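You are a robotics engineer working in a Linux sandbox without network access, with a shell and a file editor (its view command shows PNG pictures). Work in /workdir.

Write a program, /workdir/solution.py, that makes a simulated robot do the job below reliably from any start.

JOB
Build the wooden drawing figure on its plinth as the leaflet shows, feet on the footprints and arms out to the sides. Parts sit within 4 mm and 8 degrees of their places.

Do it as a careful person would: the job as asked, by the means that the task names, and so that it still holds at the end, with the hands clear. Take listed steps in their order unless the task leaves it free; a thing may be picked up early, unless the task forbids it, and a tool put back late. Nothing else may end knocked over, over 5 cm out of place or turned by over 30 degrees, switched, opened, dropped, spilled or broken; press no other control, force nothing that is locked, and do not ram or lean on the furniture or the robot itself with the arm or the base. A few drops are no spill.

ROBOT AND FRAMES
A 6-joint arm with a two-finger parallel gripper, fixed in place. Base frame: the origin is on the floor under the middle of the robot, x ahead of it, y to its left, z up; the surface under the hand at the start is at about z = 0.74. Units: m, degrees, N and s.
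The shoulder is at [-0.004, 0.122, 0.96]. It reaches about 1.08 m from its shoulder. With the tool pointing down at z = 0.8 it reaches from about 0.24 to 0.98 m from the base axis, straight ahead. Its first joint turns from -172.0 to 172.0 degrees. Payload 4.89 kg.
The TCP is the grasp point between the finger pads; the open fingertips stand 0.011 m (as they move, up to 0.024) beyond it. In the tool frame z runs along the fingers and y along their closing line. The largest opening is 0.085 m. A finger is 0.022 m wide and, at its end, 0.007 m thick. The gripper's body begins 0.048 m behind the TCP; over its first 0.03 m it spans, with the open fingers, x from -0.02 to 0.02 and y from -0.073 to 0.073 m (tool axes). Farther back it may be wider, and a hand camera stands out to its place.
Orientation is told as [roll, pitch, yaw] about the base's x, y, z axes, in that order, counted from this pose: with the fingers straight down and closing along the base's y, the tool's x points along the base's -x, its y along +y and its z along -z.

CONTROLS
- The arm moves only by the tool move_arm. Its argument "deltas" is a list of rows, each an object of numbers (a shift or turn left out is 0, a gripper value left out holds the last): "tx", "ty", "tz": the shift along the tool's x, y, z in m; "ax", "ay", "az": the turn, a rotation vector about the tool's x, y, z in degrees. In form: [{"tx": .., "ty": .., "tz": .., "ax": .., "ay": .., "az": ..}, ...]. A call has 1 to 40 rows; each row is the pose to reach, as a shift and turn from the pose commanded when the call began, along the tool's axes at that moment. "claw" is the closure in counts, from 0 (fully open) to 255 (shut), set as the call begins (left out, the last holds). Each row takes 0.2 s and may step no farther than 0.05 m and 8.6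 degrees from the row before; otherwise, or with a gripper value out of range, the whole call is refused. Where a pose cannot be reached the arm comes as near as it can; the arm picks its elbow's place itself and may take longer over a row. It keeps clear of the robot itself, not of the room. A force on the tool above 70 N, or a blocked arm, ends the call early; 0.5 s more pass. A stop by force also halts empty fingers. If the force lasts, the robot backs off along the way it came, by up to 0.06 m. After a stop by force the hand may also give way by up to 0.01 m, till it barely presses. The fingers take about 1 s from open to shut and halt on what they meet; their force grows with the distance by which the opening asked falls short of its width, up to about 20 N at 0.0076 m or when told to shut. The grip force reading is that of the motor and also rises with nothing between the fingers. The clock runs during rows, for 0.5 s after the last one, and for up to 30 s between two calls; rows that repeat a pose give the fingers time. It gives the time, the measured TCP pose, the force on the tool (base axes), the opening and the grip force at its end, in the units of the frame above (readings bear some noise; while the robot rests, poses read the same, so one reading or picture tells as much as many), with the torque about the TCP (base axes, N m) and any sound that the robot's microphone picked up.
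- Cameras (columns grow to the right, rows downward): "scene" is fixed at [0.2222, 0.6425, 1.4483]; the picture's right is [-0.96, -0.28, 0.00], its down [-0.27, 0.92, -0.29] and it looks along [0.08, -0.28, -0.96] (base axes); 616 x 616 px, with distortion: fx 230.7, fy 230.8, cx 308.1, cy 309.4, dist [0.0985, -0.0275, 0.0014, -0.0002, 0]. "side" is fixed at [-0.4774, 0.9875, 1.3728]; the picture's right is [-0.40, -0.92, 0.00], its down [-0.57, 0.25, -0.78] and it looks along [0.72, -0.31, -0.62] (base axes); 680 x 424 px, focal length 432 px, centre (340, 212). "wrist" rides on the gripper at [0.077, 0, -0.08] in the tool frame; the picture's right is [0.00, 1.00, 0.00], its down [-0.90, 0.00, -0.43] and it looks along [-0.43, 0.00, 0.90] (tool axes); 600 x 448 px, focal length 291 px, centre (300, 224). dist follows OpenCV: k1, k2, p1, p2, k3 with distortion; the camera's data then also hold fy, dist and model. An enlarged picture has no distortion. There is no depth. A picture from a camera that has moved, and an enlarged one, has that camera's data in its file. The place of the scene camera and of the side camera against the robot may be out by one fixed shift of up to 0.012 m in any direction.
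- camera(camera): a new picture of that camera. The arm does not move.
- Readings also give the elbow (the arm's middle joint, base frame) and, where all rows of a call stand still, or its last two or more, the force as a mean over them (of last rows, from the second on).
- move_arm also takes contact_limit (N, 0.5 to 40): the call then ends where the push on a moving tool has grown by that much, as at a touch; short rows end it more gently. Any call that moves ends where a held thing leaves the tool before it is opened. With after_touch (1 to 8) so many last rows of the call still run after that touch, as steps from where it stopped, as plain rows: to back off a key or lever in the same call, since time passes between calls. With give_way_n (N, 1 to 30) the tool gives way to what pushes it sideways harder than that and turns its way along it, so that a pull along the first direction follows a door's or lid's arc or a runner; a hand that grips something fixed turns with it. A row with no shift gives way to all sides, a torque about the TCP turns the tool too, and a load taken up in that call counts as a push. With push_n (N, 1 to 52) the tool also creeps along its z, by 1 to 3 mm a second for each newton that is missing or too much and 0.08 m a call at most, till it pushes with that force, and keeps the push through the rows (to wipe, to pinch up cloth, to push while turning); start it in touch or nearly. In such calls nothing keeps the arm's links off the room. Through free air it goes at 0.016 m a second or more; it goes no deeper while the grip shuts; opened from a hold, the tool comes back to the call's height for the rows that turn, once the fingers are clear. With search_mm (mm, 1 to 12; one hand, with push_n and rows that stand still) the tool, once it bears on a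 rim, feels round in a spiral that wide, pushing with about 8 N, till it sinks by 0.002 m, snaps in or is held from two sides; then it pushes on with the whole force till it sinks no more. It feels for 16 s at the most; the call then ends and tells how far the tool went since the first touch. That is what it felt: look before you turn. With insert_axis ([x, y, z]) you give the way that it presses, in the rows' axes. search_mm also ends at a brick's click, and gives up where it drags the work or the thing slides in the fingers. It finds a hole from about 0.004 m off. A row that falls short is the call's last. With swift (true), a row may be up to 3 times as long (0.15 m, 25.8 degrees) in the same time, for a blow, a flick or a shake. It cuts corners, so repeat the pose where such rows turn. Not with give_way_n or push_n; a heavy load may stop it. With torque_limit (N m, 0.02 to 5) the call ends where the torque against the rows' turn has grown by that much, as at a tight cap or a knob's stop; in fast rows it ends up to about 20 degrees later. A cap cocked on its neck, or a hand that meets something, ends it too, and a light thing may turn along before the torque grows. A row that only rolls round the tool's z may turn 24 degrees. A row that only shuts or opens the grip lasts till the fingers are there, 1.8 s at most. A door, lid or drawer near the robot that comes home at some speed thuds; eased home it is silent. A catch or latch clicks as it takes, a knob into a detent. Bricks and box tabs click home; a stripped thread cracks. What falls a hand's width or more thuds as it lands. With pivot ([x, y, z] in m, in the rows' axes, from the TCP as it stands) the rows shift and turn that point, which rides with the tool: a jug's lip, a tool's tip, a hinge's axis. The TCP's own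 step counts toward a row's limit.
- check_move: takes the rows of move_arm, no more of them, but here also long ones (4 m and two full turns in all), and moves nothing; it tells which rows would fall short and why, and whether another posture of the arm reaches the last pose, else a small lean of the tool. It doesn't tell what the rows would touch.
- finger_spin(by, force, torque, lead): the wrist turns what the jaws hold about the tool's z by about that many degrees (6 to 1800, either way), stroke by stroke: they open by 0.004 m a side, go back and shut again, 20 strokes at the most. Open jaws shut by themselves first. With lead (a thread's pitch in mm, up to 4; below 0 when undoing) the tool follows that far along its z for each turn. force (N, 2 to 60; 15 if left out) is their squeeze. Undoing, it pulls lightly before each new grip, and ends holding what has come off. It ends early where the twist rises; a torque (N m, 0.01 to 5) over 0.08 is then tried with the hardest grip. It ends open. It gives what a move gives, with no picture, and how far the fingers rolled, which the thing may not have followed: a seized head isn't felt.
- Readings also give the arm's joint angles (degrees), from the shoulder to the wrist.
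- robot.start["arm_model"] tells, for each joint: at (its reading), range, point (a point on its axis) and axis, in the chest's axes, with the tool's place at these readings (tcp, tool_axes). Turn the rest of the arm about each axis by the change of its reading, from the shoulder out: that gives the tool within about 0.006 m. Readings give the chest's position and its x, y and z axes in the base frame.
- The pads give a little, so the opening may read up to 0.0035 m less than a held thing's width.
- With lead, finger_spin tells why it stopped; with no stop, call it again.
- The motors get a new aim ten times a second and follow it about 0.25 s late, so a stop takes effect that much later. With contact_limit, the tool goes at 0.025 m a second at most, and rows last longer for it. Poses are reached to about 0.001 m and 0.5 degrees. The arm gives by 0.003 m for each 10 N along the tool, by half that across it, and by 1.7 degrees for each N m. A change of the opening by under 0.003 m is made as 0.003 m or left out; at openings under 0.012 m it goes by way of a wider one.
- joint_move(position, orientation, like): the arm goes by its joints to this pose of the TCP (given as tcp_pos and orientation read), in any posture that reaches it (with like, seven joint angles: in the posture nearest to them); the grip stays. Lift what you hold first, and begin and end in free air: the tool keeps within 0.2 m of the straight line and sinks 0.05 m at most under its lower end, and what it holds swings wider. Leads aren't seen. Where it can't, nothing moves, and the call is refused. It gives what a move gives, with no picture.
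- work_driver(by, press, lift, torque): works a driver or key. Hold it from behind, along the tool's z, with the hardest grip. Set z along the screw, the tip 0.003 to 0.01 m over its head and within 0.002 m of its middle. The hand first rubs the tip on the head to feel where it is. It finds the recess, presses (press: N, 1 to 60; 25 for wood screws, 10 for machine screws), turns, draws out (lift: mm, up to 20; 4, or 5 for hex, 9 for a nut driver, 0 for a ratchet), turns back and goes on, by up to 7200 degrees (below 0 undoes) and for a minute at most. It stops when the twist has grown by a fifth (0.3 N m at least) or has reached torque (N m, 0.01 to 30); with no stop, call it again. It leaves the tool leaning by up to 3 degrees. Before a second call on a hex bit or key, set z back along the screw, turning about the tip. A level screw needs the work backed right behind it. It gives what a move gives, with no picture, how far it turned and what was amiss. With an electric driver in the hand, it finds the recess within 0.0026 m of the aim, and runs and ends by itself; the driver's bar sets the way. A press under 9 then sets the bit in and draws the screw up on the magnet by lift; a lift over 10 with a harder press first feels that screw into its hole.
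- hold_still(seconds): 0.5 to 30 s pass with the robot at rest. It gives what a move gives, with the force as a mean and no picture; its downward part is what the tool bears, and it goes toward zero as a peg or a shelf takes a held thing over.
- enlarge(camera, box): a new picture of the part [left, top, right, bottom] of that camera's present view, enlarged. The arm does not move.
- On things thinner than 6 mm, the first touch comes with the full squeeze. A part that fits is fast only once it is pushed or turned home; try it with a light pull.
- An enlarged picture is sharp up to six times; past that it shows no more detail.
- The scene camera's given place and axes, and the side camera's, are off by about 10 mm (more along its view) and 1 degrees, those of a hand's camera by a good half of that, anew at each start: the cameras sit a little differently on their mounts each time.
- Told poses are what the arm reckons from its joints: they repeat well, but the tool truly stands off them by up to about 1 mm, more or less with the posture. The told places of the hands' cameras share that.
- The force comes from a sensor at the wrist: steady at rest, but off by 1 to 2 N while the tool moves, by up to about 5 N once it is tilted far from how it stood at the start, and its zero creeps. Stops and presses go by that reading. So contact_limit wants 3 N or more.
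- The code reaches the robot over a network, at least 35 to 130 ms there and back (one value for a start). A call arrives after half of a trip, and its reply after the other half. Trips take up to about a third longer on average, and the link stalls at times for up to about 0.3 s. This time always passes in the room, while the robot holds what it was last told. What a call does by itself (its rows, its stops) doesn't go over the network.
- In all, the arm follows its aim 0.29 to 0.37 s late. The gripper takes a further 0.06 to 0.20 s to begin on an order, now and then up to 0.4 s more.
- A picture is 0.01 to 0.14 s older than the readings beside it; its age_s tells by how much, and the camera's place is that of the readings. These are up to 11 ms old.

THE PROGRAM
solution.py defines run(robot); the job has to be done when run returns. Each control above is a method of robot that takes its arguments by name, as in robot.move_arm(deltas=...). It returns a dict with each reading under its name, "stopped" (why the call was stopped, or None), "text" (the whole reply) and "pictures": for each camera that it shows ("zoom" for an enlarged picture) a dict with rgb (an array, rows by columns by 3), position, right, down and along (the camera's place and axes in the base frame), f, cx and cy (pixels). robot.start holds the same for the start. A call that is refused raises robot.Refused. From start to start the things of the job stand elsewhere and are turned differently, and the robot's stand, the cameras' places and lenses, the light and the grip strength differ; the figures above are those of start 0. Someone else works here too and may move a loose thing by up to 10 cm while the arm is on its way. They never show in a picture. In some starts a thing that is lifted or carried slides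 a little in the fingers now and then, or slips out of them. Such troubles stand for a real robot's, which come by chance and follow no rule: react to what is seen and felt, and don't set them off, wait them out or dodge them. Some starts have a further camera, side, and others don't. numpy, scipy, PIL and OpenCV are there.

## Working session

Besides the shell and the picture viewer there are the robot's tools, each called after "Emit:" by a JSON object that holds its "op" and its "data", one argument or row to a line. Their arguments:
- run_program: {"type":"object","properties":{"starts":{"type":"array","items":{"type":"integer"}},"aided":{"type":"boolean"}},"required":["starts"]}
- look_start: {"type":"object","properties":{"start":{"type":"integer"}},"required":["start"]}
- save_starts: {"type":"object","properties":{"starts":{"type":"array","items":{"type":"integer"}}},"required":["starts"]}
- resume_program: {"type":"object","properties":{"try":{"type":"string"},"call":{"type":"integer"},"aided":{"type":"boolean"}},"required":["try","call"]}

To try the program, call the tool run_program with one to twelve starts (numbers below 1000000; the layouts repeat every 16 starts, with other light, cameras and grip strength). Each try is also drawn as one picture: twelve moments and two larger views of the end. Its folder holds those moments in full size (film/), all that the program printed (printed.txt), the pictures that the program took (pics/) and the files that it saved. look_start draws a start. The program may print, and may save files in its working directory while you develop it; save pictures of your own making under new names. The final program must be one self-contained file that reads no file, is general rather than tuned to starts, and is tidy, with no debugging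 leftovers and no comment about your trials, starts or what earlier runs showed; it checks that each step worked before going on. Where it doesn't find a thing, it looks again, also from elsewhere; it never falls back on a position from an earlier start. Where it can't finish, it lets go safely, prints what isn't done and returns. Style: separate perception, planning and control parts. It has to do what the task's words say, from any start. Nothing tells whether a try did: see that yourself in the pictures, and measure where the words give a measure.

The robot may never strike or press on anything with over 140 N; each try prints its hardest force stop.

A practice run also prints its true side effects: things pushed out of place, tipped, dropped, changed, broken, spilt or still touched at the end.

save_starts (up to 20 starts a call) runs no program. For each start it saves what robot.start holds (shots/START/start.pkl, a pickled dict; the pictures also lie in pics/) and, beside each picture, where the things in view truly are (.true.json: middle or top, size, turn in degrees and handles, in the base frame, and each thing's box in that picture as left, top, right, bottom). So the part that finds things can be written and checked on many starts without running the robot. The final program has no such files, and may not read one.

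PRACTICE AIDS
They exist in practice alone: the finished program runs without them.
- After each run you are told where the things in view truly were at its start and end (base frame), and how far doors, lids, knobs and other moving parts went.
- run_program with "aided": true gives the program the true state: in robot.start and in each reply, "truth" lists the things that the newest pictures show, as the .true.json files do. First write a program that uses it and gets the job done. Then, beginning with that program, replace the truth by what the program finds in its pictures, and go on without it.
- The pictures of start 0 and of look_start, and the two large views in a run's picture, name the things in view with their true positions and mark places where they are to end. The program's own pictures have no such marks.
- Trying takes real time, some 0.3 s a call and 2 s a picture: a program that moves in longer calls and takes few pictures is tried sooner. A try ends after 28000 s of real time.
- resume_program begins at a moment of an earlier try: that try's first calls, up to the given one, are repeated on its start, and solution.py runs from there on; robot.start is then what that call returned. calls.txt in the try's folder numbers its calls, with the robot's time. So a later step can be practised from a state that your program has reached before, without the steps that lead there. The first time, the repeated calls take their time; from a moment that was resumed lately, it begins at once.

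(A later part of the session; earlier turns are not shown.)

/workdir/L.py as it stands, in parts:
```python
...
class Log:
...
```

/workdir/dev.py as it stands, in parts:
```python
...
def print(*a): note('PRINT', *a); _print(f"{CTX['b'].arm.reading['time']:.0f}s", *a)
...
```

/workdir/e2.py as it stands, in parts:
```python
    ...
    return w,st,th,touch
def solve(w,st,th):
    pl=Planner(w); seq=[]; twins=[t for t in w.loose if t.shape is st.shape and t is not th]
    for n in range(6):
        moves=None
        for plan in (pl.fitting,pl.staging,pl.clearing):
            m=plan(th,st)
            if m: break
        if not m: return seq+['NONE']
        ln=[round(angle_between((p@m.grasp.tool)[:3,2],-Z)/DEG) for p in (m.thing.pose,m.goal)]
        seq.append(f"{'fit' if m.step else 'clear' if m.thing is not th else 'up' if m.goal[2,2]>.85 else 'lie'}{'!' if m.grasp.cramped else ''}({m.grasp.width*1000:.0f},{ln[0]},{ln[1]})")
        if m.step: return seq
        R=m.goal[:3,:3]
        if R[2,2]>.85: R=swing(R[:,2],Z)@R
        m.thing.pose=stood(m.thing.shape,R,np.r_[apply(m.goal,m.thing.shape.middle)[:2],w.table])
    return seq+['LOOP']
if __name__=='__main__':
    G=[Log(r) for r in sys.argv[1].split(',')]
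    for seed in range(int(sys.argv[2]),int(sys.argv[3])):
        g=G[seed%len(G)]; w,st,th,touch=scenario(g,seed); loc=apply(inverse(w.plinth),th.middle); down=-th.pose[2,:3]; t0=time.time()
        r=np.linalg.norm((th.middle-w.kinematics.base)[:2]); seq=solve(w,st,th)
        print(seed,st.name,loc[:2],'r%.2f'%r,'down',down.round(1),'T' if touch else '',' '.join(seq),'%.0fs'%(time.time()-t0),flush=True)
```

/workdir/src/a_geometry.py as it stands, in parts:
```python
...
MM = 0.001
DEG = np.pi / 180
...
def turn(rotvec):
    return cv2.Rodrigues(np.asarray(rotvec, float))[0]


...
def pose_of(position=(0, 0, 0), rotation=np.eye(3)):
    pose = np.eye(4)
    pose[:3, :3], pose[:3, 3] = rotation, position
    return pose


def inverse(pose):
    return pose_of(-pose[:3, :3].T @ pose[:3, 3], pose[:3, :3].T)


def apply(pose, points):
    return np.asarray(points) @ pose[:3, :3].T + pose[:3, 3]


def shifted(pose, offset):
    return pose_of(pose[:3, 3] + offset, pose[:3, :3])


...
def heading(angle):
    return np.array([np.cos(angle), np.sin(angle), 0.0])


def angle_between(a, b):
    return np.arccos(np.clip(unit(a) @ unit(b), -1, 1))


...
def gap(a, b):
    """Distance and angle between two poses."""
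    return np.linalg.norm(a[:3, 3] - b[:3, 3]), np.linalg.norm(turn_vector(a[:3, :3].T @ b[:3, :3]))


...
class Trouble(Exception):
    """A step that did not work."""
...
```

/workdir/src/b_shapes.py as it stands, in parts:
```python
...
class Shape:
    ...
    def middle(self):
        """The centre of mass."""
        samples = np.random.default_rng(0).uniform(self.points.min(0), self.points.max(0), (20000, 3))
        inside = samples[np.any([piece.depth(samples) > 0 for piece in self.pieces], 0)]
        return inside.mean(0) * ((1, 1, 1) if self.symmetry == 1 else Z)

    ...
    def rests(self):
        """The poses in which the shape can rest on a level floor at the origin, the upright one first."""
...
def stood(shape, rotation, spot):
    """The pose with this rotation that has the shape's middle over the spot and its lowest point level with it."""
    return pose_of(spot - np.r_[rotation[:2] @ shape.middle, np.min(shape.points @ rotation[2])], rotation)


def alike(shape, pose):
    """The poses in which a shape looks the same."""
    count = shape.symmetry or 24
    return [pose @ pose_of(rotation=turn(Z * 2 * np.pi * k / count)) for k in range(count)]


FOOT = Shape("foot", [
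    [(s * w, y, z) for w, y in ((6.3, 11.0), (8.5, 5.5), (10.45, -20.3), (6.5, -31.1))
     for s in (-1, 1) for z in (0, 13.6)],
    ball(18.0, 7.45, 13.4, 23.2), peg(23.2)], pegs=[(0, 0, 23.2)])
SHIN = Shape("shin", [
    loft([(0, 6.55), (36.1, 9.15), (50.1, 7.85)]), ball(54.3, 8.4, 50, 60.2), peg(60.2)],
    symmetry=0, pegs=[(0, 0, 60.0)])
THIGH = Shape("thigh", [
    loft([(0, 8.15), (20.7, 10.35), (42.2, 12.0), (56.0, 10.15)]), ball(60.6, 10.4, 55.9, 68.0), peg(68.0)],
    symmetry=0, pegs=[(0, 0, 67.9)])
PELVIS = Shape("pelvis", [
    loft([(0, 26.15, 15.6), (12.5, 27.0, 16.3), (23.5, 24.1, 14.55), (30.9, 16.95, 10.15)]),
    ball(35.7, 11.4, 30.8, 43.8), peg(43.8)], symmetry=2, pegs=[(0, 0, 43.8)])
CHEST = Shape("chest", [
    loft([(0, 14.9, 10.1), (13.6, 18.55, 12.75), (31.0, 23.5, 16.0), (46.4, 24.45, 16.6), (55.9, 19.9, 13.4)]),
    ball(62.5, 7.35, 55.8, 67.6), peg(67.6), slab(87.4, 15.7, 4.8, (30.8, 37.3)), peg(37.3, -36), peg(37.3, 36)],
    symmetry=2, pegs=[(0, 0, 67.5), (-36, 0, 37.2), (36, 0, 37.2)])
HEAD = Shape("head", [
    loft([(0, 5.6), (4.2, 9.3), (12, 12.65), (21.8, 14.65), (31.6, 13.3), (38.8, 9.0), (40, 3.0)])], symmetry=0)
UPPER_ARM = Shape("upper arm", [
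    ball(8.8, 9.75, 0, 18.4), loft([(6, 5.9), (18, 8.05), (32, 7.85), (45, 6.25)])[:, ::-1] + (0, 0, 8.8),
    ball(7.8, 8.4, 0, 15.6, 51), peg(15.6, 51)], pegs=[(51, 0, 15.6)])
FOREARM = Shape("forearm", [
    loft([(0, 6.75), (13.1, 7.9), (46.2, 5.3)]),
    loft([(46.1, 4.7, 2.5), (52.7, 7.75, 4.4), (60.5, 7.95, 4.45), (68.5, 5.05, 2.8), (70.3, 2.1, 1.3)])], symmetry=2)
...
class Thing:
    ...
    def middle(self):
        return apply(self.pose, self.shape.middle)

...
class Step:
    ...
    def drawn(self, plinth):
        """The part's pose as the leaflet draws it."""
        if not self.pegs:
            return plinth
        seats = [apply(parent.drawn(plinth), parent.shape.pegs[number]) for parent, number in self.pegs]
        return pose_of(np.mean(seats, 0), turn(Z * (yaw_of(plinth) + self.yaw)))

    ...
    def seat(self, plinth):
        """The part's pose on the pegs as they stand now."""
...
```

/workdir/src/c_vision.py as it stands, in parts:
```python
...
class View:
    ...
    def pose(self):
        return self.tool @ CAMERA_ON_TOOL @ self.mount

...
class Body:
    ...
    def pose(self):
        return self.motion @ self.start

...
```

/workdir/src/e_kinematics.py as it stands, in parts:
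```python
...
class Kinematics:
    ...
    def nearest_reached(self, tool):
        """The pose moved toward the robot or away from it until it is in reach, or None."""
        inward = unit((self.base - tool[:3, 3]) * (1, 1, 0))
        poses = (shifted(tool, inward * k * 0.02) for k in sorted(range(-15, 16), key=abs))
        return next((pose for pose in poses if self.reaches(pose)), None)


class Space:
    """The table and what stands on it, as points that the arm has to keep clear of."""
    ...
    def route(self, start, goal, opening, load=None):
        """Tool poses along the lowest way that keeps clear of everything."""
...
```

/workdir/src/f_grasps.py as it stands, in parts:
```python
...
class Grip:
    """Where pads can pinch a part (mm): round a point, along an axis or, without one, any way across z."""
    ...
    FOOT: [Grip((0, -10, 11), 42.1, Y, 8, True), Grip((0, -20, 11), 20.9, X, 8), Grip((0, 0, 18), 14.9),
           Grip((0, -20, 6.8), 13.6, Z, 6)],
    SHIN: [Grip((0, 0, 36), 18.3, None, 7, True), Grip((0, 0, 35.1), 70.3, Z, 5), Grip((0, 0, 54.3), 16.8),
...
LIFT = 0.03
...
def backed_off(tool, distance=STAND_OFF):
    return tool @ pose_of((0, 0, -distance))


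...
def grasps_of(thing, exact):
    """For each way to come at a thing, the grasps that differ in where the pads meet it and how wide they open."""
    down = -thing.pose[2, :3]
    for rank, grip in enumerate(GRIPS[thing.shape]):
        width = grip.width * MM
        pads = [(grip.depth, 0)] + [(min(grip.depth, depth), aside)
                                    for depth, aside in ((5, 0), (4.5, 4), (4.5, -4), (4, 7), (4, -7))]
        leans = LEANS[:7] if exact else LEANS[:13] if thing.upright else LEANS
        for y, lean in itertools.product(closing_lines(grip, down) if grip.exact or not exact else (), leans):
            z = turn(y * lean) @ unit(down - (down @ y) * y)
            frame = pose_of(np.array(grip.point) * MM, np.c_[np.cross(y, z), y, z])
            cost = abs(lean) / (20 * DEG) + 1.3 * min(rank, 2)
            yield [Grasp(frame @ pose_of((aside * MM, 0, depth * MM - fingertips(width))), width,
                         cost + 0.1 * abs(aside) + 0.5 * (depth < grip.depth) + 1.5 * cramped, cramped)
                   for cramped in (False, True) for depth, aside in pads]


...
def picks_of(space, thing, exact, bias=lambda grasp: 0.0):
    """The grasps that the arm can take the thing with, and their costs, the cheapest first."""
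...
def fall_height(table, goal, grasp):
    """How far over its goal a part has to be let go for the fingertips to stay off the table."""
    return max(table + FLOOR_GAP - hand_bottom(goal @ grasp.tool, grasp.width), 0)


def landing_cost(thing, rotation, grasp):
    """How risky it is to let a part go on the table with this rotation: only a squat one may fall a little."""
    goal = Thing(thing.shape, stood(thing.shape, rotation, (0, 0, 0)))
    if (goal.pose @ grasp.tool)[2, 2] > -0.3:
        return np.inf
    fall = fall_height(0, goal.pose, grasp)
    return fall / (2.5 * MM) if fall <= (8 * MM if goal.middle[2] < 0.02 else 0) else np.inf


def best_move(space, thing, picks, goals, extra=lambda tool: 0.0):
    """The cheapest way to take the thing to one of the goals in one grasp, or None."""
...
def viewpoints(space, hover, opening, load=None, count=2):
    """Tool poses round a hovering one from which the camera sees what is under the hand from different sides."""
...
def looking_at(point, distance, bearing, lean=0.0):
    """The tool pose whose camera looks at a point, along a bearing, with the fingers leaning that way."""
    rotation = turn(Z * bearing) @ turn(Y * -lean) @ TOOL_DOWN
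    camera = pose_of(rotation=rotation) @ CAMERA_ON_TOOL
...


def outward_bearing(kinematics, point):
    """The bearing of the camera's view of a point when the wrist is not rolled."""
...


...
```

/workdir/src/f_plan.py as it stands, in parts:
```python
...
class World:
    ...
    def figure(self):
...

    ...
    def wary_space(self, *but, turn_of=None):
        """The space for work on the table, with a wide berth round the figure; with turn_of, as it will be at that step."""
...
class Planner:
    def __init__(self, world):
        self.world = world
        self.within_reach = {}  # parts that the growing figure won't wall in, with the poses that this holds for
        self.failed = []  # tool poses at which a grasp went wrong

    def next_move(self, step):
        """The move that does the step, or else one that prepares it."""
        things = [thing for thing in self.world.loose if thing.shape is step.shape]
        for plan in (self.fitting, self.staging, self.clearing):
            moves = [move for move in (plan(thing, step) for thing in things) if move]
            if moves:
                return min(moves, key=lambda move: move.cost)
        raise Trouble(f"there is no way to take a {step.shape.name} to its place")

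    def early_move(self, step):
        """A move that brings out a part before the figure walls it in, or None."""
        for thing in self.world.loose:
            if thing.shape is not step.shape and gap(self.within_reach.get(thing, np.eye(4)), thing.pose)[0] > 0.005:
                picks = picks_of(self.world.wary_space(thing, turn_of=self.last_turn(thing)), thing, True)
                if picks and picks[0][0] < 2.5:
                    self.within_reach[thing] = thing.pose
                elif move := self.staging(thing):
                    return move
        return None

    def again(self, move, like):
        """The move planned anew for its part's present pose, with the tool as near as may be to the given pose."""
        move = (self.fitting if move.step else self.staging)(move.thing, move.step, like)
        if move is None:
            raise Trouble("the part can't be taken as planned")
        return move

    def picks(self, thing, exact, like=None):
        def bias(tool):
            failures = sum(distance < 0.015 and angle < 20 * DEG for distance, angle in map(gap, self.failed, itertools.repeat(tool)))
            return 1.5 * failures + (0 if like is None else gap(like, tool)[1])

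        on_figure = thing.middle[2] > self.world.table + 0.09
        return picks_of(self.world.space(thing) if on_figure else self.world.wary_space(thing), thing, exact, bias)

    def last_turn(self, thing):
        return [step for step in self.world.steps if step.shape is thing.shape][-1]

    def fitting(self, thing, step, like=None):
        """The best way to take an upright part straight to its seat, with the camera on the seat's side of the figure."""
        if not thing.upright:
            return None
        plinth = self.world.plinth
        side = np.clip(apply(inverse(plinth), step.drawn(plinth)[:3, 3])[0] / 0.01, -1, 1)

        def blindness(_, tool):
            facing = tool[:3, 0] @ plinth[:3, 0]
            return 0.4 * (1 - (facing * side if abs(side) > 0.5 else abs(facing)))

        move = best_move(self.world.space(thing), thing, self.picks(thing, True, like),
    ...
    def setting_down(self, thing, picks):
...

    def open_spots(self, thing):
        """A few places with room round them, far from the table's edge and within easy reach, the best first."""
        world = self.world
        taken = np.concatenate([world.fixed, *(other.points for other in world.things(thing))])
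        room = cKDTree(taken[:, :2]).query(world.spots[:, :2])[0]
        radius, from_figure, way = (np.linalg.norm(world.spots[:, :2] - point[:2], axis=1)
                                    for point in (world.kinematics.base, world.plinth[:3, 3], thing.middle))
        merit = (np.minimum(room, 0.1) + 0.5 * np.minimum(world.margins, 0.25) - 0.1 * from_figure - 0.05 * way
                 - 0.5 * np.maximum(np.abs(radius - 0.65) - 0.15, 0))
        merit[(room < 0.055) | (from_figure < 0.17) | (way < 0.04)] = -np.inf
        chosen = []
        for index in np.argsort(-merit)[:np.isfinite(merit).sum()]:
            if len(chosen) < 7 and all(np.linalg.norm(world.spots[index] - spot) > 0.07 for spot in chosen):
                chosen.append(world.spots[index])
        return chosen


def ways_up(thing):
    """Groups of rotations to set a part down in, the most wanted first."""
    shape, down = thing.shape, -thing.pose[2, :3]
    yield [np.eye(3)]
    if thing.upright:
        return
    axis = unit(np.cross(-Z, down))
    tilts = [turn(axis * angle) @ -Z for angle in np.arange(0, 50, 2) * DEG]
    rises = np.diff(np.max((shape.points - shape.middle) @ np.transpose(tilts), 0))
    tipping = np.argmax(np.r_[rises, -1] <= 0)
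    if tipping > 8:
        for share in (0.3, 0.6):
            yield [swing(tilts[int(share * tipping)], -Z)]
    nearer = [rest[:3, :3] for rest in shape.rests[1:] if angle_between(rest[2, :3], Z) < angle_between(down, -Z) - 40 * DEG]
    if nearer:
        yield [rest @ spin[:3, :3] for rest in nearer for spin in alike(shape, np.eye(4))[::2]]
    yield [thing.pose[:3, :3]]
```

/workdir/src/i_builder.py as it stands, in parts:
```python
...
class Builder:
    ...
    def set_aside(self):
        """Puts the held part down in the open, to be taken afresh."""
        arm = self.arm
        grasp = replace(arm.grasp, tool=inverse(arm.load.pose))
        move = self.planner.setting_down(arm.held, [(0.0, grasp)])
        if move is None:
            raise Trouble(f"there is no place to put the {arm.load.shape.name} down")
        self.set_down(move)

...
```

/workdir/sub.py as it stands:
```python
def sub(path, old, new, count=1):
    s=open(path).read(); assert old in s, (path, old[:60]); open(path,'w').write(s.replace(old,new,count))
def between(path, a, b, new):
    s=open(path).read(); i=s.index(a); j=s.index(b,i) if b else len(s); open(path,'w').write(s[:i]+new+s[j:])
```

```bash
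cd /workdir && cat > q.py <<'EOF'
from sub import *
p='src/f_plan.py'
between(p,'    def early_move','    def open_spots','''    def early_move(self, step):
        """A move that brings out a part before the figure walls it in, or None."""
        for thing in self.world.loose:
            if thing.shape is not step.shape and gap(self.within_reach.get(thing, np.eye(4)), thing.pose)[0] > 0.005:
                if not self.stays_in_reach(thing) and (move := self.staging(thing)):
                    return move
                self.within_reach[thing] = thing.pose
        return None

    def stays_in_reach(self, thing):
        last_turn = [step for step in self.world.steps if step.shape is thing.shape][-1]
        picks = picks_of(self.world.wary_space(thing, turn_of=last_turn), thing, thing.upright)
        return bool(picks) and picks[0][0] < (2.5 if thing.upright else 4.0)

    def again(self, move, like):
        """The move planned anew for its part's present pose, with the tool as near as may be to the given pose."""
        move = (self.fitting if move.step else self.staging)(move.thing, move.step, like)
        if move is None:
            raise Trouble("the part can't be taken as planned")
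        return move

    def picks(self, thing, exact, like=None, extra=lambda grasp: 0.0):
        """Grasps that keep well away from the figure or, if there are none, just clear of it."""
        def bias(grasp):
            tool = thing.pose @ grasp.tool
            gaps = [gap(tool, other) for other in self.failed]
            failures = sum(distance < 0.015 and angle < 20 * DEG for distance, angle in gaps)
            return extra(grasp) + 1.5 * failures + (0 if like is None else gap(like, tool)[1])

        on_figure = thing.middle[2] > self.world.table + 0.09
        return picks_of(self.world.space(thing) if on_figure or self.daring else self.world.wary_space(thing),
                        thing, exact, bias)

    def fitting(self, thing, step, like=None):
        """The best way to take an upright part straight to its seat, with the camera on the seat's side of the figure."""
        if not thing.upright:
            return None
        plinth = self.world.plinth
        side = np.clip(apply(inverse(plinth), step.drawn(plinth)[:3, 3])[0] / 0.01, -1, 1)

        def blindness(tool):
            facing = tool[:3, 0] @ plinth[:3, 0]
            return 0.4 * (1 - (facing * side if abs(side) > 0.5 else abs(facing)))

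        move = best_move(self.world.space(thing), thing, self.picks(thing, True, like),
                         alike(thing.shape, step.seat(plinth)), blindness)
        return move and replace(move, step=step)

    def staging(self, thing, _=None, like=None, grasp=None):
        """The best way to set a part down in the open, as upright as can be and so that it can be taken on from there."""
        first = None
        for rotation in ways_up(thing):
            for move in itertools.islice(self.placings(thing, rotation, like, grasp), 8):
                first = first or move
                if self.leads_on(move):
                    return move
            if first and first.goal[2, 2] > 0.99:
                break
        return first

    def placings(self, thing, rotation, like=None, grasp=None):
        """Moves that set a part down with this rotation at various spots and yaws; with a grasp, it is held so."""
        cost = functools.partial(landing_cost, thing, rotation)
        picks = [(cost(grasp), grasp)] if grasp else self.picks(thing, False, like, cost)
        if not picks or picks[0][0] == np.inf:
            return
        space, spots = self.world.wary_space(thing), list(enumerate(self.open_spots(thing)))
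        for some in (spots[:2], spots[2:4], spots[4:]):
            moves = []
            for (rank, spot), yaws in itertools.product(some, np.arange(0, 360, 18).reshape(4, 5) * DEG):
                goals = [stood(thing.shape, turn(Z * yaw) @ rotation, spot) for yaw in yaws]
                move = best_move(space, thing, picks, goals)
                moves += [replace(move, cost=move.cost + 0.3 * rank)] if move else []
            yield from sorted(moves, key=lambda move: move.cost)

    def leads_on(self, move):
        """Whether there is a way for a move onto the table, and a next move from there."""
        shape, grasp = move.thing.shape, move.grasp
        try:
            self.world.space(move.thing).route(*(shifted(pose @ grasp.tool, Z * LIFT) for pose in (move.thing.pose, move.goal)),
                                               grasp.width, Thing(shape, inverse(grasp.tool)))
        except NoWay:
            return False
        moved, world = Thing(shape, move.goal), copy.copy(self.world)
        world.loose = [thing for thing in world.loose if thing is not move.thing] + [moved]
        then, step = Planner(world), next(iter(world.open_steps), world.steps[0])
        if not moved.upright:
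            return next(then.placings(moved, np.eye(3)), None) is not None
        return then.fitting(moved, step) is not None if step.shape is shape else then.stays_in_reach(moved)

    def clearing(self, thing, _=None):
        """A move that takes a neighbour out of the way of a part that can't be grasped."""
        near = [other for other in self.world.loose if other is not thing and gap(other.pose, thing.pose)[0] < 0.16]
        for other in sorted(near, key=lambda other: gap(other.pose, thing.pose)[0]):
            if picks_of(self.world.wary_space(thing, other), thing, False) and (move := self.staging(other)):
                return move
        return None

''')
between(p,'def ways_up',None,'''def ways_up(thing):
    """The rotations to set a part down in, the most wanted first."""
    yield np.eye(3)
    if thing.pose[2, 2] < -0.5:
        yield from (rest[:3, :3] for rest in thing.shape.rests if abs(rest[2, 2]) < 0.3)
    if not thing.upright:
        yield thing.pose[:3, :3]


''')
sub(p,'''        self.failed = []  # tool poses at which a grasp went wrong
''','''        self.failed = []  # tool poses at which a grasp went wrong
        self.daring = False  # whether grasps may do without the wide berth round the figure
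''')
sub(p,'''        for plan in (self.fitting, self.staging, self.clearing):
            moves''','''        for self.daring, plan in itertools.product((False, True), (self.fitting, self.staging, self.clearing)):
            moves''')
sub(p,'''        """Grasps that keep well away from the figure or, if there are none, just clear of it."""
''','')
p='src/i_builder.py'
sub(p,"move = self.planner.setting_down(arm.held, [(0.0, grasp)])","move = self.planner.staging(arm.held, grasp=grasp)")
p='e2.py'
between(p,'def solve','if __name__','''def solve(w,st,th):
    pl=Planner(w); seq=[]; twins=[t for t in w.loose if t.shape is st.shape and t is not th]
    K=w.kinematics; here=looking_at(w.plinth[:3,3],.55,outward_bearing(K,w.plinth[:3,3]),.1); here=K.nearest_reached(pose_of((*here[:2,3],w.table+.41),here[:3,:3]))
    for n in range(5):
        for pl.daring,plan in itertools.product((False,True),(pl.fitting,pl.staging,pl.clearing)):
            m=plan(th,st)
            if m: break
        if not m: return seq+['NONE']
        ln=[round(angle_between((p@m.grasp.tool)[:3,2],-Z)/DEG) for p in (m.thing.pose,m.goal)]
        fall=0 if m.step else (apply(m.goal,m.thing.shape.points)[:,2].min()-w.table)*1000
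        seq.append(f"{'fit' if m.step else 'clear' if m.thing is not th else 'up' if m.goal[2,2]>.85 else 'lie'}{'!' if m.grasp.cramped else ''}{'D' if pl.daring else ''}({m.grasp.width*1000:.0f},{ln[0]},{ln[1]}{',f%.0f'%fall if fall>.1 else ''})")
        tool=m.thing.pose@m.grasp.tool
        try:
            vp=viewpoints(w.space(),backed_off(tool),m.grasp.opening); ok=0
            for p in vp:
                try: w.space().route(here,p,m.grasp.opening); here=p; ok+=1
                except NoWay: pass
            if not ok: seq.append('NOLOOK')
            elif ok<2: seq.append('onelook')
            w.space().route(here,backed_off(tool),m.grasp.opening)
            end=shifted(m.goal@m.grasp.tool,Z*LIFT)
            w.space(m.thing).route(shifted(tool,Z*LIFT),end,m.grasp.width,Thing(m.thing.shape,inverse(m.grasp.tool))); here=backed_off(m.goal@m.grasp.tool)
        except NoWay: seq.append('NOWAY')
        if m.step: return seq
        m.thing.pose=stood(m.thing.shape,m.goal[:3,:3],np.r_[apply(m.goal,m.thing.shape.middle)[:2],w.table])
    return seq+['LOOP']
''')
EOF
python3 q.py; R=016_start33,016_start34,016_start44,016_start47
(OMP_NUM_THREADS=1 python3 e2.py $R 0 60 > o1.txt 2>&1 &) ; time OMP_NUM_THREADS=1 timeout 550 python3 e2.py $R 60 120 > o2.txt 2>&1; sleep 20; cat o1.txt o2.txt | cut -c1-170
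```

```text
0 right forearm [ 0.13 -0.04] r0.59 down [-0.4  0.9  0.1] T NONE 0s
1 pelvis [-0.1  -0.11] r0.70 down [0.  1.  0.2]  up(54,38,61,f2) fit(33,0,0) 3s
2 left upper arm [ 0.12 -0.12] r0.67 down [ 0.   1.  -0.2]  up(69,45,32,f7) fit(16,0,0) 4s
3 left upper arm [ 0.15 -0.05] r0.53 down [0.  0.9 0.3]  NONE 0s
4 right upper arm [ 0.23 -0.09] r0.50 down [ 0.  -0.8 -0.6]  up(69,1,51) fit(16,0,0) 7s
5 head [ 0.25 -0.26] r0.41 down [-0. -0. -1.]  fit(29,0,0) 2s
6 left thigh [0.03 0.09] r0.89 down [-0.9  0.5 -0.1] T lie(24,0,0) up(24,20,66) fit(24,0,0) 7s
7 left forearm [ 0.38 -0.18] r0.36 down [-0. -0. -1.]  fit(9,10,10) 1s
8 right upper arm [ 0.17 -0.07] r0.54 down [ 0.   1.  -0.2]  up(69,52,25,f5) fit(16,20,20) 10s
9 left thigh [0.06 0.09] r0.79 down [-0.9  0.5 -0.1] T lie(24,0,0) up(24,30,56) fit(24,0,0) 6s
10 left upper arm [-0.09 -0.13] r0.79 down [-0. -0. -1.]  fit(16,0,0) 2s
11 left foot [-0.02 -0.13] r0.55 down [-0. -1. -0.]  up(21,20,70,f3) fit(42,0,0) 3s
12 chest [ 0.05 -0.13] r0.57 down [-0. -0. -1.]  fit(33,0,0) 1s
13 right forearm [0.07 0.02] r0.72 down [0.5 0.9 0. ] T NONE 0s
14 left foot [-0.04  0.14] r0.98 down [-0. -1. -0.]  lie(21,20,20) up(21,20,70,f3) fit(42,0,0) 4s
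15 left forearm [ 0.27 -0.04] r0.51 down [-0. -0. -1.] T fit(9,0,0) 3s
16 chest [-0.07 -0.15] r0.65 down [ 0.1  1.  -0.2]  lie(44,10,10) up(15,10,69) fit(33,0,0) 7s
17 right upper arm [ 0.04 -0.16] r0.58 down [ 0.  -0.9  0.3]  lie(69,2,2) lie(69,2,2) lie(69,2,2) lie(69,2,2) lie(69,2,2) LOOP 13s
18 right forearm [ 0.14 -0.06] r0.71 down [-0. -0. -1.] T fit(9,30,30) 4s
19 chest [-0.2  -0.05] r0.74 down [ 0.1  1.  -0.2]  lie(44,10,10) up(15,10,69) fit(33,0,0) 7s
20 right forearm [ 0.25 -0.29] r0.32 down [-0.9 -0.5  0. ]  up(16,70,21) fit(9,20,20) 11s
21 left shin [ 0.16 -0.11] r0.57 down [ 1.  -0.1 -0.1]  up(18,38,48) fit(18,0,0) 3s
22 left upper arm [ 0.08 -0.09] r0.72 down [ 0.  -0.9  0.3]  lie(69,2,2) lie(69,2,2) lie(69,2,2) lie(69,2,2) lie(69,2,2) LOOP 10s
23 right foot [ 0.   -0.12] r0.55 down [-0.  1. -0.]  up(21,20,70) fit(42,0,0) 2s
24 right thigh [0.14 0.19] r0.79 down [-0.9  0.5 -0.1] T lie(24,0,0) up(24,20,66) fit(24,0,0) 4s
25 pelvis [-0.08 -0.05] r0.74 down [-0. -0. -1.]  fit(33,0,0) 1s
26 right forearm [ 0.1  -0.14] r0.67 down [-0. -0. -1.]  fit(9,30,30) 2s
27 right foot [-0.06 -0.15] r0.57 down [-0.  1. -0.]  up(21,20,70) fit(42,0,0) 3s
28 head [0.23 0.09] r0.66 down [-0. -0. -1.] T fit(29,0,0) 3s
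29 left forearm [0.1  0.12] r0.82 down [-0.  -1.   0.1] T lie(16,38,38) lie(16,10,10) lie(16,0,0) lie(16,0,0) lie(16,0,0) LOOP 26s
30 left foot [-0.14  0.14] r1.03 down [ 1.   0.1 -0. ]  NONE 0s
31 chest [-0.08 -0.08] r0.63 down [ 0.1  1.  -0.2]  up(15,10,69) fit(33,0,0) 4s
32 right forearm [ 0.04 -0.06] r0.63 down [-0. -0. -1.] T fit(9,10,10) 4s
33 right forearm [-0.06  0.09] r0.85 down [-0. -0. -1.]  up(15,45,45) fit(9,10,10) 16s
34 right foot [-0.07  0.08] r0.94 down [ 1.   0.1 -0. ]  lie!(42,4,4) lie(42,4,4) lie(42,4,4) lie(42,4,4) lie(42,4,4) LOOP 10s
35 left foot [ 0.   -0.07] r0.58 down [-1.   0.1 -0. ] T lie(42,4,4) up(42,70,20,f1) fit(42,0,0) 5s
36 right thigh [ 0.06 -0.06] r0.62 down [-0.9  0.5 -0.1] T lie(78,4,4) up(24,20,66) fit(24,0,0) 4s
37 right shin [0.09 0.02] r0.72 down [-0. -0. -1.] T fit(18,0,0) 1s
38 left shin [ 0.15 -0.09] r0.68 down [ 1.  -0.1 -0.1]  up(18,38,48) fit(18,0,0) 4s
39 left forearm [ 0.07 -0.01] r0.60 down [-0.9 -0.5  0. ] T NONE 1s
40 chest [-0.05 -0.17] r0.63 down [ 0.1  1.  -0.2]  up(15,10,69) fit(33,0,0) 4s
41 head [ 0.31 -0.07] r0.58 down [ 0. -0.  1.]  lie(29,30,72,f1) up(29,10,68) fit(29,0,0) 7s
42 left foot [-0.08  0.07] r0.94 down [-0.  1. -0.]  lie(21,10,10) up(21,20,70) fit(42,0,0) 4s
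43 pelvis [-0.09  0.12] r0.79 down [0.  1.  0.2]  lie(54,3,3) up(54,30,69) fit(33,0,0) 5s
44 head [0.1  0.21] r0.82 down [ 0. -0.  1.] T lie!(29,38,64) up(29,45,33) fit(29,20,20) 9s
45 left forearm [0.06 0.12] r0.82 down [-0.  -1.   0.1]  NONE 0s
46 pelvis [-0.04 -0.08] r0.80 down [0.  1.  0.2] T lie(54,3,3) up(54,30,69) fit(33,0,0) 5s
47 left foot [-0.21 -0.1 ] r0.72 down [-0.  1. -0.]  up(21,20,70) fit(42,0,0) 2s
48 left foot [0.02 0.09] r0.76 down [ 1.   0.1 -0. ]  lie(14,10,10) lie(42,4,4) lie(42,4,4) lie(42,4,4) lie(42,4,4) LOOP 13s
49 right foot [-0.1   0.02] r0.81 down [-1.   0.1 -0. ]  lie(14,0,0) lie(42,4,4) lie(42,4,4) lie(42,4,4) lie(42,4,4) LOOP 9s
50 left upper arm [ 0.04 -0.07] r0.75 down [ 0.  -0.8 -0.6] T NONE 0s
51 right thigh [0.09 0.08] r0.67 down [-0.9  0.5 -0.1] T lie(78,4,4) up(24,20,66) fit(24,0,0) 5s
52 left forearm [0.1  0.19] r0.81 down [ 1.  -0.1  0. ]  lie(16,0,0) up(15,38,52) fit(9,20,20) 11s
53 right upper arm [ 0.09 -0.15] r0.57 down [0.  0.9 0.3]  lie(69,2,2) lie(69,2,2) lie(69,2,2) lie(69,2,2) lie(69,2,2) LOOP 12s
54 right thigh [0.34 0.03] r0.74 down [-0.9  0.5 -0.1] T up(24,20,66) fit(24,0,0) 4s
55 left forearm [ 0.07 -0.03] r0.58 down [-0.4  0.9  0.1] T NONE 0s
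56 right thigh [-0.06  0.13] r0.84 down [-0.9  0.5 -0.1]  lie(24,0,0) up(24,30,56) fit(24,0,0) 5s
57 right foot [-0.04 -0.07] r0.70 down [-0.  1. -0.]  up(21,30,60) fit(42,0,0) 2s
58 pelvis [-0.07 -0.09] r0.80 down [0.  1.  0.2] T lie(54,3,3) up(54,30,69) fit(33,0,0) 6s
59 left upper arm [ 0.09 -0.04] r0.56 down [ 0.   0.8 -0.6] T NONE 1s
60 right shin [ 0.02 -0.12] r0.61 down [ 1.  -0.1 -0.1] T up(17,20,66) fit(18,0,0) 3s
61 left thigh [0.08 0.1 ] r0.79 down [-0.9  0.5 -0.1] T up(24,30,56) fit(24,0,0) 5s
62 left thigh [0.44 0.06] r0.76 down [-0.9  0.5 -0.1]  up(24,20,66) fit(24,0,0) 5s
63 left thigh [0.1  0.08] r0.66 down [-0. -0. -1.] T fit(24,0,0) 1s
64 pelvis [-0.13  0.08] r0.85 down [0.  1.  0.2]  lie(54,3,3) up(54,38,61,f2) fit(33,0,0) 4s
65 right shin [ 0.12 -0.12] r0.58 down [-0. -0. -1.] T fit(18,0,0) 1s
66 left forearm [ 0.17 -0.07] r0.70 down [0.5 0.9 0. ] T lie!(15,0,0) up(16,70,23) fit(9,0,0) 11s
67 left upper arm [ 0.09 -0.06] r0.54 down [-0. -0. -1.]  fit(16,0,0) 1s
68 pelvis [-0.15  0.01] r0.82 down [0.  1.  0.2]  lie(54,3,3) up!(54,38,61,f2) fit(33,0,0) 5s
69 right foot [-0.07 -0.08] r0.71 down [-0.  -0.6  0.8]  lie(21,0,0) lie(21,0,0) lie(21,0,56) up(21,38,52,f6) fit(42,0,0) 10s
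70 head [-0.05 -0.11] r0.78 down [-0.5 -0.8 -0.2]  up(29,10,68) fit(29,10,10) 10s
71 left forearm [0.21 0.12] r0.68 down [-0.  -1.   0.1] T lie(16,0,0) lie(16,0,0) lie(16,0,0) lie(16,0,0) lie(16,0,0) LOOP 16s
72 left forearm [ 0.2  -0.18] r0.44 down [-0.4  0.9  0.1]  up(16,70,23) fit(16,20,20) 12s
73 left upper arm [0.05 0.08] r0.79 down [ 0.  -0.9  0.3]  lieD(69,20,20) lie(69,10,10) lie(69,2,2) lie(69,2,2) lie(69,2,2) LOOP 20s
74 right shin [ 0.07 -0.  ] r0.80 down [-0. -0. -1.] T fit(18,0,0) 1s
75 head [0.11 0.17] r0.75 down [ 0. -0.  1.] T lie(29,38,64,f0) up(29,10,68) fit(29,0,0) 8s
76 chest [-0.04 -0.18] r0.62 down [ 0.1  1.  -0.2]  lie(44,10,10) up(15,10,69) fit(33,0,0) 5s
77 right foot [-0.07 -0.02] r0.76 down [-0.  1. -0.] T up(21,30,60) fit(42,0,0) 2s
78 right upper arm [ 0.15 -0.13] r0.64 down [ 0.   1.  -0.2]  lie(69,1,1) up(69,52,25,f5) fit(16,20,20) 5s
79 left foot [ 0.03 -0.12] r0.53 down [ 1.   0.1 -0. ]  lie(42,4,4) up(42,70,20,f1) fit(42,0,0) 4s
80 right forearm [ 0.08 -0.11] r0.57 down [-0.9 -0.5  0. ]  up(15,30,61) fit(9,0,0) 5s
81 right foot [-0.13  0.02] r0.83 down [-0.  -0.6  0.8]  lie(21,0,0) lie(21,0,56) up(21,38,52,f6) fit(42,0,0) 8s
82 right upper arm [ 0.08 -0.1 ] r0.71 down [ 0.  -0.8 -0.6]  lie(69,1,1) up(69,1,51) fit(16,20,20) 4s
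83 right upper arm [ 0.2  -0.21] r0.37 down [ 0.   1.  -0.2]  up(69,64,13,f2) fit(16,0,0) 3s
84 head [0.11 0.09] r0.72 down [-0. -0. -1.] T fit(29,0,0) 3s
85 right upper arm [-0.04 -0.07] r0.70 down [0.  0.9 0.3]  lie(69,2,2) lie(69,2,2) lie(69,2,2) lie(69,2,2) lie(69,2,2) LOOP 15s
86 left forearm [0.04 0.09] r0.89 down [-0.  -1.   0.1]  NONE 0s
87 head [ 0.12 -0.04] r0.55 down [ 0. -0.  1.] T lie(29,30,72,f1) onelook up(29,10,68) fit(29,0,0) 10s
88 pelvis [-0.16 -0.01] r0.81 down [-0. -0. -1.]  fit(33,0,0) 1s
89 right forearm [ 0.14 -0.04] r0.65 down [-0.4  0.9  0.1] T NONE 1s
90 head [-0.09 -0.11] r0.80 down [-0. -0. -1.] T fit(29,10,10) 2s
91 right upper arm [ 0.09 -0.1 ] r0.51 down [ 0.   1.  -0.2]  lie(69,1,1) up(69,45,32,f7) fit(16,0,0) 6s
92 left thigh [ 0.1  -0.34] r0.41 down [-0.9  0.5 -0.1]  up(24,20,66) fit(24,0,0) 3s
93 left forearm [-0.   0.2] r0.92 down [ 0.8 -0.6  0. ] T lie!(16,38,38) up(15,20,71) fit(9,0,0) 11s
94 right foot [-0.07  0.06] r0.92 down [ 1.   0.1 -0. ]  lie(14,10,10) lie(42,4,4) lie(42,4,4) lie(42,4,4) lie(42,4,4) LOOP 10s
95 left thigh [0.07 0.07] r0.67 down [-0.9  0.5 -0.1] T up(24,20,66) fit(24,0,0) 4s
96 left upper arm [-0.04 -0.14] r0.64 down [ 0.  -1.  -0.2]  lie(69,1,1) up(69,52,25,f5) fit(16,30,30) 6s
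97 left foot [-0.12 -0.08] r0.74 down [-1.   0.1 -0. ]  lie(42,4,4) lie(42,4,4) lie(42,4,4) lie(42,4,4) lie(42,4,4) LOOP 8s
98 right thigh [0.03 0.22] r1.01 down [-0. -0. -1.] T fit(24,30,30) 1s
99 left forearm [0.02 0.07] r0.69 down [0.5 0.9 0. ] T NONE 0s
100 right upper arm [ 0.15 -0.08] r0.54 down [ 0.  -1.  -0.2]  lie(69,1,1) up(69,58,19,f4) fit(16,0,0) 7s
101 right thigh [0.  0.1] r0.83 down [-0. -0. -1.]  fit(24,0,0) 1s
102 left thigh [-0.04  0.22] r1.04 down [-0. -0. -1.] T up(24,38,38) fit(24,0,0) 5s
103 chest [-0.15 -0.03] r0.72 down [ 0.1  1.  -0.2]  up(15,10,69) fit(33,0,0) 4s
104 right upper arm [-0.17 -0.07] r0.78 down [ 0.   1.  -0.2]  up(69,52,25,f5) fit(16,10,10) 6s
105 left shin [-0.02  0.07] r0.81 down [ 1.  -0.1 -0.1] T lie!(17,10,10) up(18,30,56) fit(18,0,0) 5s
106 chest [-0.13  0.02] r0.92 down [-0. -0. -1.]  fit(33,10,10) 1s
107 left foot [ 0.06 -0.1 ] r0.52 down [-1.   0.1 -0. ]  lie(42,4,4) up(42,70,20,f1) fit(42,0,0) 4s
108 right foot [-0.09  0.07] r0.81 down [ 1.   0.1 -0. ]  lie(42,4,4) lie(42,4,4) lie(42,4,4) lie(42,4,4) lie(42,4,4) LOOP 11s
109 chest [-0.1   0.07] r0.85 down [ 0.1  1.  -0.2]  lieD(78,11,11) up(15,10,69) fit(33,0,0) 11s
110 chest [-0.12  0.01] r0.91 down [ 0.1  1.  -0.2]  lie(44,10,10) up(15,10,69) fit(33,0,0) 7s
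111 pelvis [-0.14  0.04] r0.77 down [0.  1.  0.2]  lie(54,3,3) up(54,30,69) fit(33,0,0) 6s
112 right shin [ 0.26 -0.04] r0.53 down [ 1.  -0.1 -0.1] T lie!(15,0,0) up!(17,30,56) fit(18,0,0) 4s
113 left shin [ 0.24 -0.16] r0.50 down [ 1.  -0.1 -0.1]  up(18,30,56) fit(18,0,0) 4s
114 right shin [ 0.07 -0.13] r0.69 down [ 1.  -0.1 -0.1]  up(18,20,66) fit(18,0,0) 3s
115 head [0.09 0.11] r0.70 down [-0. -0. -1.]  fit(29,10,10) 3s
116 left shin [-0.   -0.23] r0.55 down [ 1.  -0.1 -0.1] T up!(17,20,66) fit(18,0,0) 3s
117 left foot [-0.07 -0.06] r0.72 down [-0. -1. -0.]  up!(21,52,38,f5) fit(42,0,0) 3s
118 left thigh [0.21 0.2 ] r0.94 down [-0.9  0.5 -0.1] T NONE 0s
119 left thigh [ 0.1  -0.02] r0.58 down [-0.9  0.5 -0.1] T up(21,20,66) fit(24,0,0) 3s
real	5m27.972s
user	5m26.193s
sys	0m0.699s
```

```bash
cd /workdir && grep -h -B3 -A1 "left the tool" runs/01[246]*/notes.txt | cut -c1-200 | head -60; cat > q.py <<'EOF'
from sub import *
p='src/f_grasps.py'
sub(p,'''           Grip((0, -20, 6.8), 13.6, Z, 6)],''','''           Grip((0, -20, 6.8), 13.6, Z, 6), Grip((0, -10, 13), 42.1, Y)],''')
sub(p,"((5, 0), (4.5, 4), (4.5, -4), (4, 7), (4, -7))","((5, 0), (4.5, 4), (4.5, -4), (3.2, 6), (3.2, -6), (3.2, 8), (3.2, -8))")
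sub(p,"(8 * MM if goal.middle[2]","(10 * MM if goal.middle[2]")
EOF
python3 q.py; sed -i 's/for stage,rots in enumerate(list(ways_up(th))\[:-1\]):/for stage,rots in enumerate([[np.eye(3)]]):/' e3.py
cat > e3.py <<'EOF'
from L import *
g=Log('016_start33'); K=g.kin; sp=Space(K,.74,np.zeros((0,3)),[])
spot=K.base*(1,1,0)+heading(.6)*.55+Z*.74
for sh in (FOOT,SHIN,THIGH,PELVIS,CHEST,HEAD,UPPER_ARM,FOREARM):
    for rest in sh.rests[1:]:
        th=Thing(sh,stood(sh,rest[:3,:3],spot)); out={}
        for yaw in (0,2,4):
            th=Thing(sh,stood(sh,turn(Z*yaw)@rest[:3,:3],spot))
            for c,gr in picks_of(sp,th,False,functools.partial(landing_cost,th,np.eye(3))):
                key=(round(gr.width*1000),round(angle_between((th.pose@gr.tool)[:3,2],-Z)/DEG),round(angle_between(gr.tool[:3,2],-Z)/DEG))
                out[key]=min(out.get(key,(99,)),(c+key[2]/40,1000*fall_height(0,np.eye(4),gr)))
        print(sh.name,'down',(-th.pose[2,:3]).round(2),' '.join(f'{k}:{v[0]:.1f},f{v[1]:.0f}'.replace(' ','') for k,v in sorted(out.items())),flush=True)
EOF
OMP_NUM_THREADS=1 python3 e3.py
```

```text
[489|132]   locate [130, 131] thigh [0.85 2.74 1.42] [-11.61  -0.36  -0.34] 0.95 0.99
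[492|134]   locate [130, 131, 133] thigh [0.   0.03 0.11] [-1.75 -0.04 -0.15] 0.96 0.98
[497|134]   grip True 0.0231 0.024 F [-0.87 -0.63  0.96]
[504|134]   STOP stopped in row 20: the held thing left the tool; the commanded pose is now the measured one [] [575.4 411.4 818.8] [-1.02 -0.39 -1.18]
[504|134] PRINT Trouble: the thigh slipped out of the fingers.
--
[457|129]   locate [127, 128] head [-0.11  0.04  0.75] [-0.01  0.02  0.  ] 0.85 0.97
[459|131]   locate [127, 128, 130] head [ 0.12 -0.18 -0.32] [0.   0.01 0.  ] 0.87 0.98
[465|131]   grip True 0.0287 0.0293 F [-0.37  0.04  1.4 ]
[470|131]   STOP stopped in row 8: the held thing left the tool; the commanded pose is now the measured one ['heard: thud'] [ 251.7  749.  1004.3] [ 0.4 -0.1  1.2]
[470|131] PRINT Trouble: the head slipped out of the fingers.
--
[151|68]   locate [66, 67] foot [-0.62 -0.26  0.06] [0.07 0.07 0.15] 0.93 0.98
[154|70]   locate [66, 67, 69] foot [-0.05  0.02  0.02] [ 0.04  0.05 -0.07] 0.91 0.9
[159|70]   grip True 0.0421 0.0421 F [-0.4   0.53  0.65]
[163|70]   STOP stopped in row 5: the held thing left the tool; the commande [] 0.002 [302.4 912.7 821.1] [-0.5  0.7  0.2]
[163|70] PRINT Trouble: the foot slipped out of the fingers.
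foot down [ 1.    0.08 -0.  ] (42,20,70):7.9,f8 (42,30,60):8.1,f8 (42,38,52):8.9,f8 (42,45,45):8.8,f7 (42,52,38):8.6,f5 (42,58,32):8.3,f4 (42,64,26):8.0,f2 (42,70,20):7.6,f1
foot down [-1.    0.08 -0.  ] (42,20,70):7.9,f8 (42,30,60):8.1,f8 (42,38,52):8.9,f8 (42,45,45):8.8,f7 (42,52,38):8.6,f5 (42,58,32):8.3,f4 (42,64,26):8.0,f2 (42,70,20):7.6,f1
foot down [-0.   -0.56  0.83] 
foot down [-0.  1. -0.] (21,20,70):5.5,f0 (21,30,60):6.0,f0 (21,38,52):6.4,f0 (21,45,45):6.7,f0 (21,52,38):7.1,f0 (21,58,32):7.4,f0 (21,64,26):7.5,f1 (21,70,20):7.6,f0
foot down [-0. -1. -0.] (21,20,70):5.9,f0 (21,30,60):8.7,f6 (21,38,52):8.9,f6 (21,45,45):8.9,f5 (21,52,38):8.9,f4 (21,58,32):8.8,f3 (21,64,26):8.6,f2 (21,70,20):8.8,f0
shin down [ 0.99 -0.08 -0.07] (17,20,66):6.0,f0 (17,30,56):6.9,f0 (17,38,48):7.3,f0 (17,45,41):7.7,f0 (17,52,34):8.0,f0 (17,58,28):8.3,f0 (17,64,22):8.6,f0 (17,70,16):8.9,f0 (18,20,66):4.3,f0 (18,30,56):5.0,f0 (18,38,48):5.4,f0 (18,45,41):5.7,f0 (18,52,34):6.1,f0 (18,58,28):6.4,f0 (18,64,22):6.7,f0 (18,70,16):7.0,f0
thigh down [-0.85  0.52 -0.08] (21,20,66):5.9,f0 (21,30,56):6.4,f0 (21,38,48):6.9,f0 (21,45,41):7.3,f0 (21,52,34):7.6,f0 (21,58,28):8.2,f0 (21,64,22):8.8,f0 (24,20,66):3.9,f0 (24,30,56):4.7,f0 (24,38,48):5.2,f0 (24,45,41):5.5,f0 (24,52,34):5.9,f0 (24,58,28):6.2,f0 (24,64,22):6.5,f0 (24,70,16):7.2,f0
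pelvis down [0.05 0.99 0.16] (54,30,69):6.4,f0 (54,38,61):7.0,f2 (54,45,54):7.3,f2 (54,52,47):7.6,f1 (54,58,41):7.7,f1 (54,64,35):7.8,f0 (54,70,29):8.0,f0
chest down [ 0.05  0.98 -0.18] (15,10,69):6.4,f0 (15,20,59):6.9,f0 (15,30,49):7.4,f0 (15,38,41):7.9,f0 (15,45,34):8.3,f0 (15,52,27):8.4,f0 (15,58,21):8.8,f0 (15,64,15):9.1,f0 (15,70,9):8.6,f0
head down [-0.51 -0.84 -0.2 ] (29,10,68):2.6,f0 (29,20,58):3.2,f0 (29,30,48):4.1,f0 (29,38,40):4.6,f0 (29,45,33):4.9,f0 (29,52,26):5.3,f0 (29,58,20):5.6,f0 (29,64,14):5.9,f0 (29,70,8):6.2,f0
head down [ 0. -0.  1.] 
upper arm down [0.04 0.94 0.33] (69,64,45):12.6,f10 (69,70,39):12.4,f8
upper arm down [ 0.02  0.97 -0.22] (69,10,67):8.6,f9 (69,20,57):9.4,f10 (69,30,47):9.4,f9 (69,38,39):9.3,f7 (69,45,32):9.1,f6 (69,52,25):8.8,f4 (69,58,19):8.5,f3 (69,64,13):8.1,f1 (69,70,7):8.1,f0
upper arm down [ 0.04 -0.94  0.33] (69,64,45):12.6,f10 (69,70,39):12.6,f8
upper arm down [ 0.02  0.78 -0.63] (69,1,51):3.8,f0 (69,10,41):7.0,f7 (69,10,61):4.8,f0 (69,20,31):7.0,f5 (69,20,71):5.8,f0 (69,30,21):6.5,f3 (69,38,13):6.1,f1 (69,45,6):6.1,f0 (69,52,1):6.5,f0 (69,58,7):7.1,f0 (69,64,13):7.8,f0 (69,70,19):8.4,f0
upper arm down [ 0.02 -0.97 -0.22] (69,10,67):8.6,f9 (69,20,57):9.4,f10 (69,30,47):9.4,f9 (69,38,39):9.3,f7 (69,45,32):9.1,f6 (69,52,25):8.8,f4 (69,58,19):8.5,f3 (69,64,13):8.1,f1 (69,70,7):8.3,f0
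upper arm down [ 0.02 -0.78 -0.63] (69,1,51):3.8,f0 (69,10,41):7.0,f7 (69,10,61):4.8,f0 (69,20,31):7.0,f5 (69,20,71):5.8,f0 (69,30,21):6.5,f3 (69,38,13):6.1,f1 (69,45,6):6.1,f0 (69,52,1):6.5,f0 (69,58,7):7.1,f0 (69,64,13):7.8,f0 (69,70,19):8.6,f0
forearm down [-0.04 -1.    0.07] (15,30,64):8.0,f0 (15,38,56):8.4,f0 (15,45,49):8.8,f0 (15,52,42):9.1,f0 (15,58,36):9.4,f0 (15,64,30):9.7,f0 (15,70,24):10.2,f0 (16,70,24):8.7,f0
forearm down [-0.43  0.9   0.06] (15,30,63):8.0,f0 (15,38,55):8.4,f0 (15,45,48):8.7,f0 (15,52,41):9.1,f0 (15,58,35):9.4,f0 (15,64,29):9.7,f0 (15,70,23):10.0,f0 (16,70,23):8.7,f0
forearm down [0.52 0.85 0.05] (15,30,63):8.0,f0 (15,38,55):8.4,f0 (15,45,48):8.7,f0 (15,52,41):9.1,f0 (15,58,35):9.4,f0 (15,64,29):9.7,f0 (15,70,23):10.0,f0 (16,70,23):8.7,f0
forearm down [ 0.8  -0.59  0.02] (15,20,71):7.2,f0 (15,30,61):7.7,f0 (15,38,53):8.3,f0 (15,45,46):8.7,f0 (15,52,39):9.0,f0 (15,58,33):9.3,f0 (15,64,27):9.6,f0 (15,70,21):9.9,f0 (16,70,21):8.6,f0
forearm down [-0.85 -0.52  0.01] (15,20,71):7.2,f0 (15,30,61):7.7,f0 (15,38,53):8.3,f0 (15,45,46):8.7,f0 (15,52,39):9.0,f0 (15,58,33):9.3,f0 (15,64,27):9.6,f0 (15,70,21):9.9,f0 (16,70,21):8.6,f0
forearm down [ 0.99 -0.14  0.  ] (9,64,26):8.6,f0 (9,70,20):8.9,f0 (15,20,70):7.2,f0 (15,30,60):7.7,f0 (15,38,52):8.1,f0 (15,45,45):8.6,f0 (15,52,38):9.0,f0 (15,58,32):9.3,f0 (15,64,26):9.6,f0 (15,70,20):9.9,f0 (16,70,20):8.6,f0
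```

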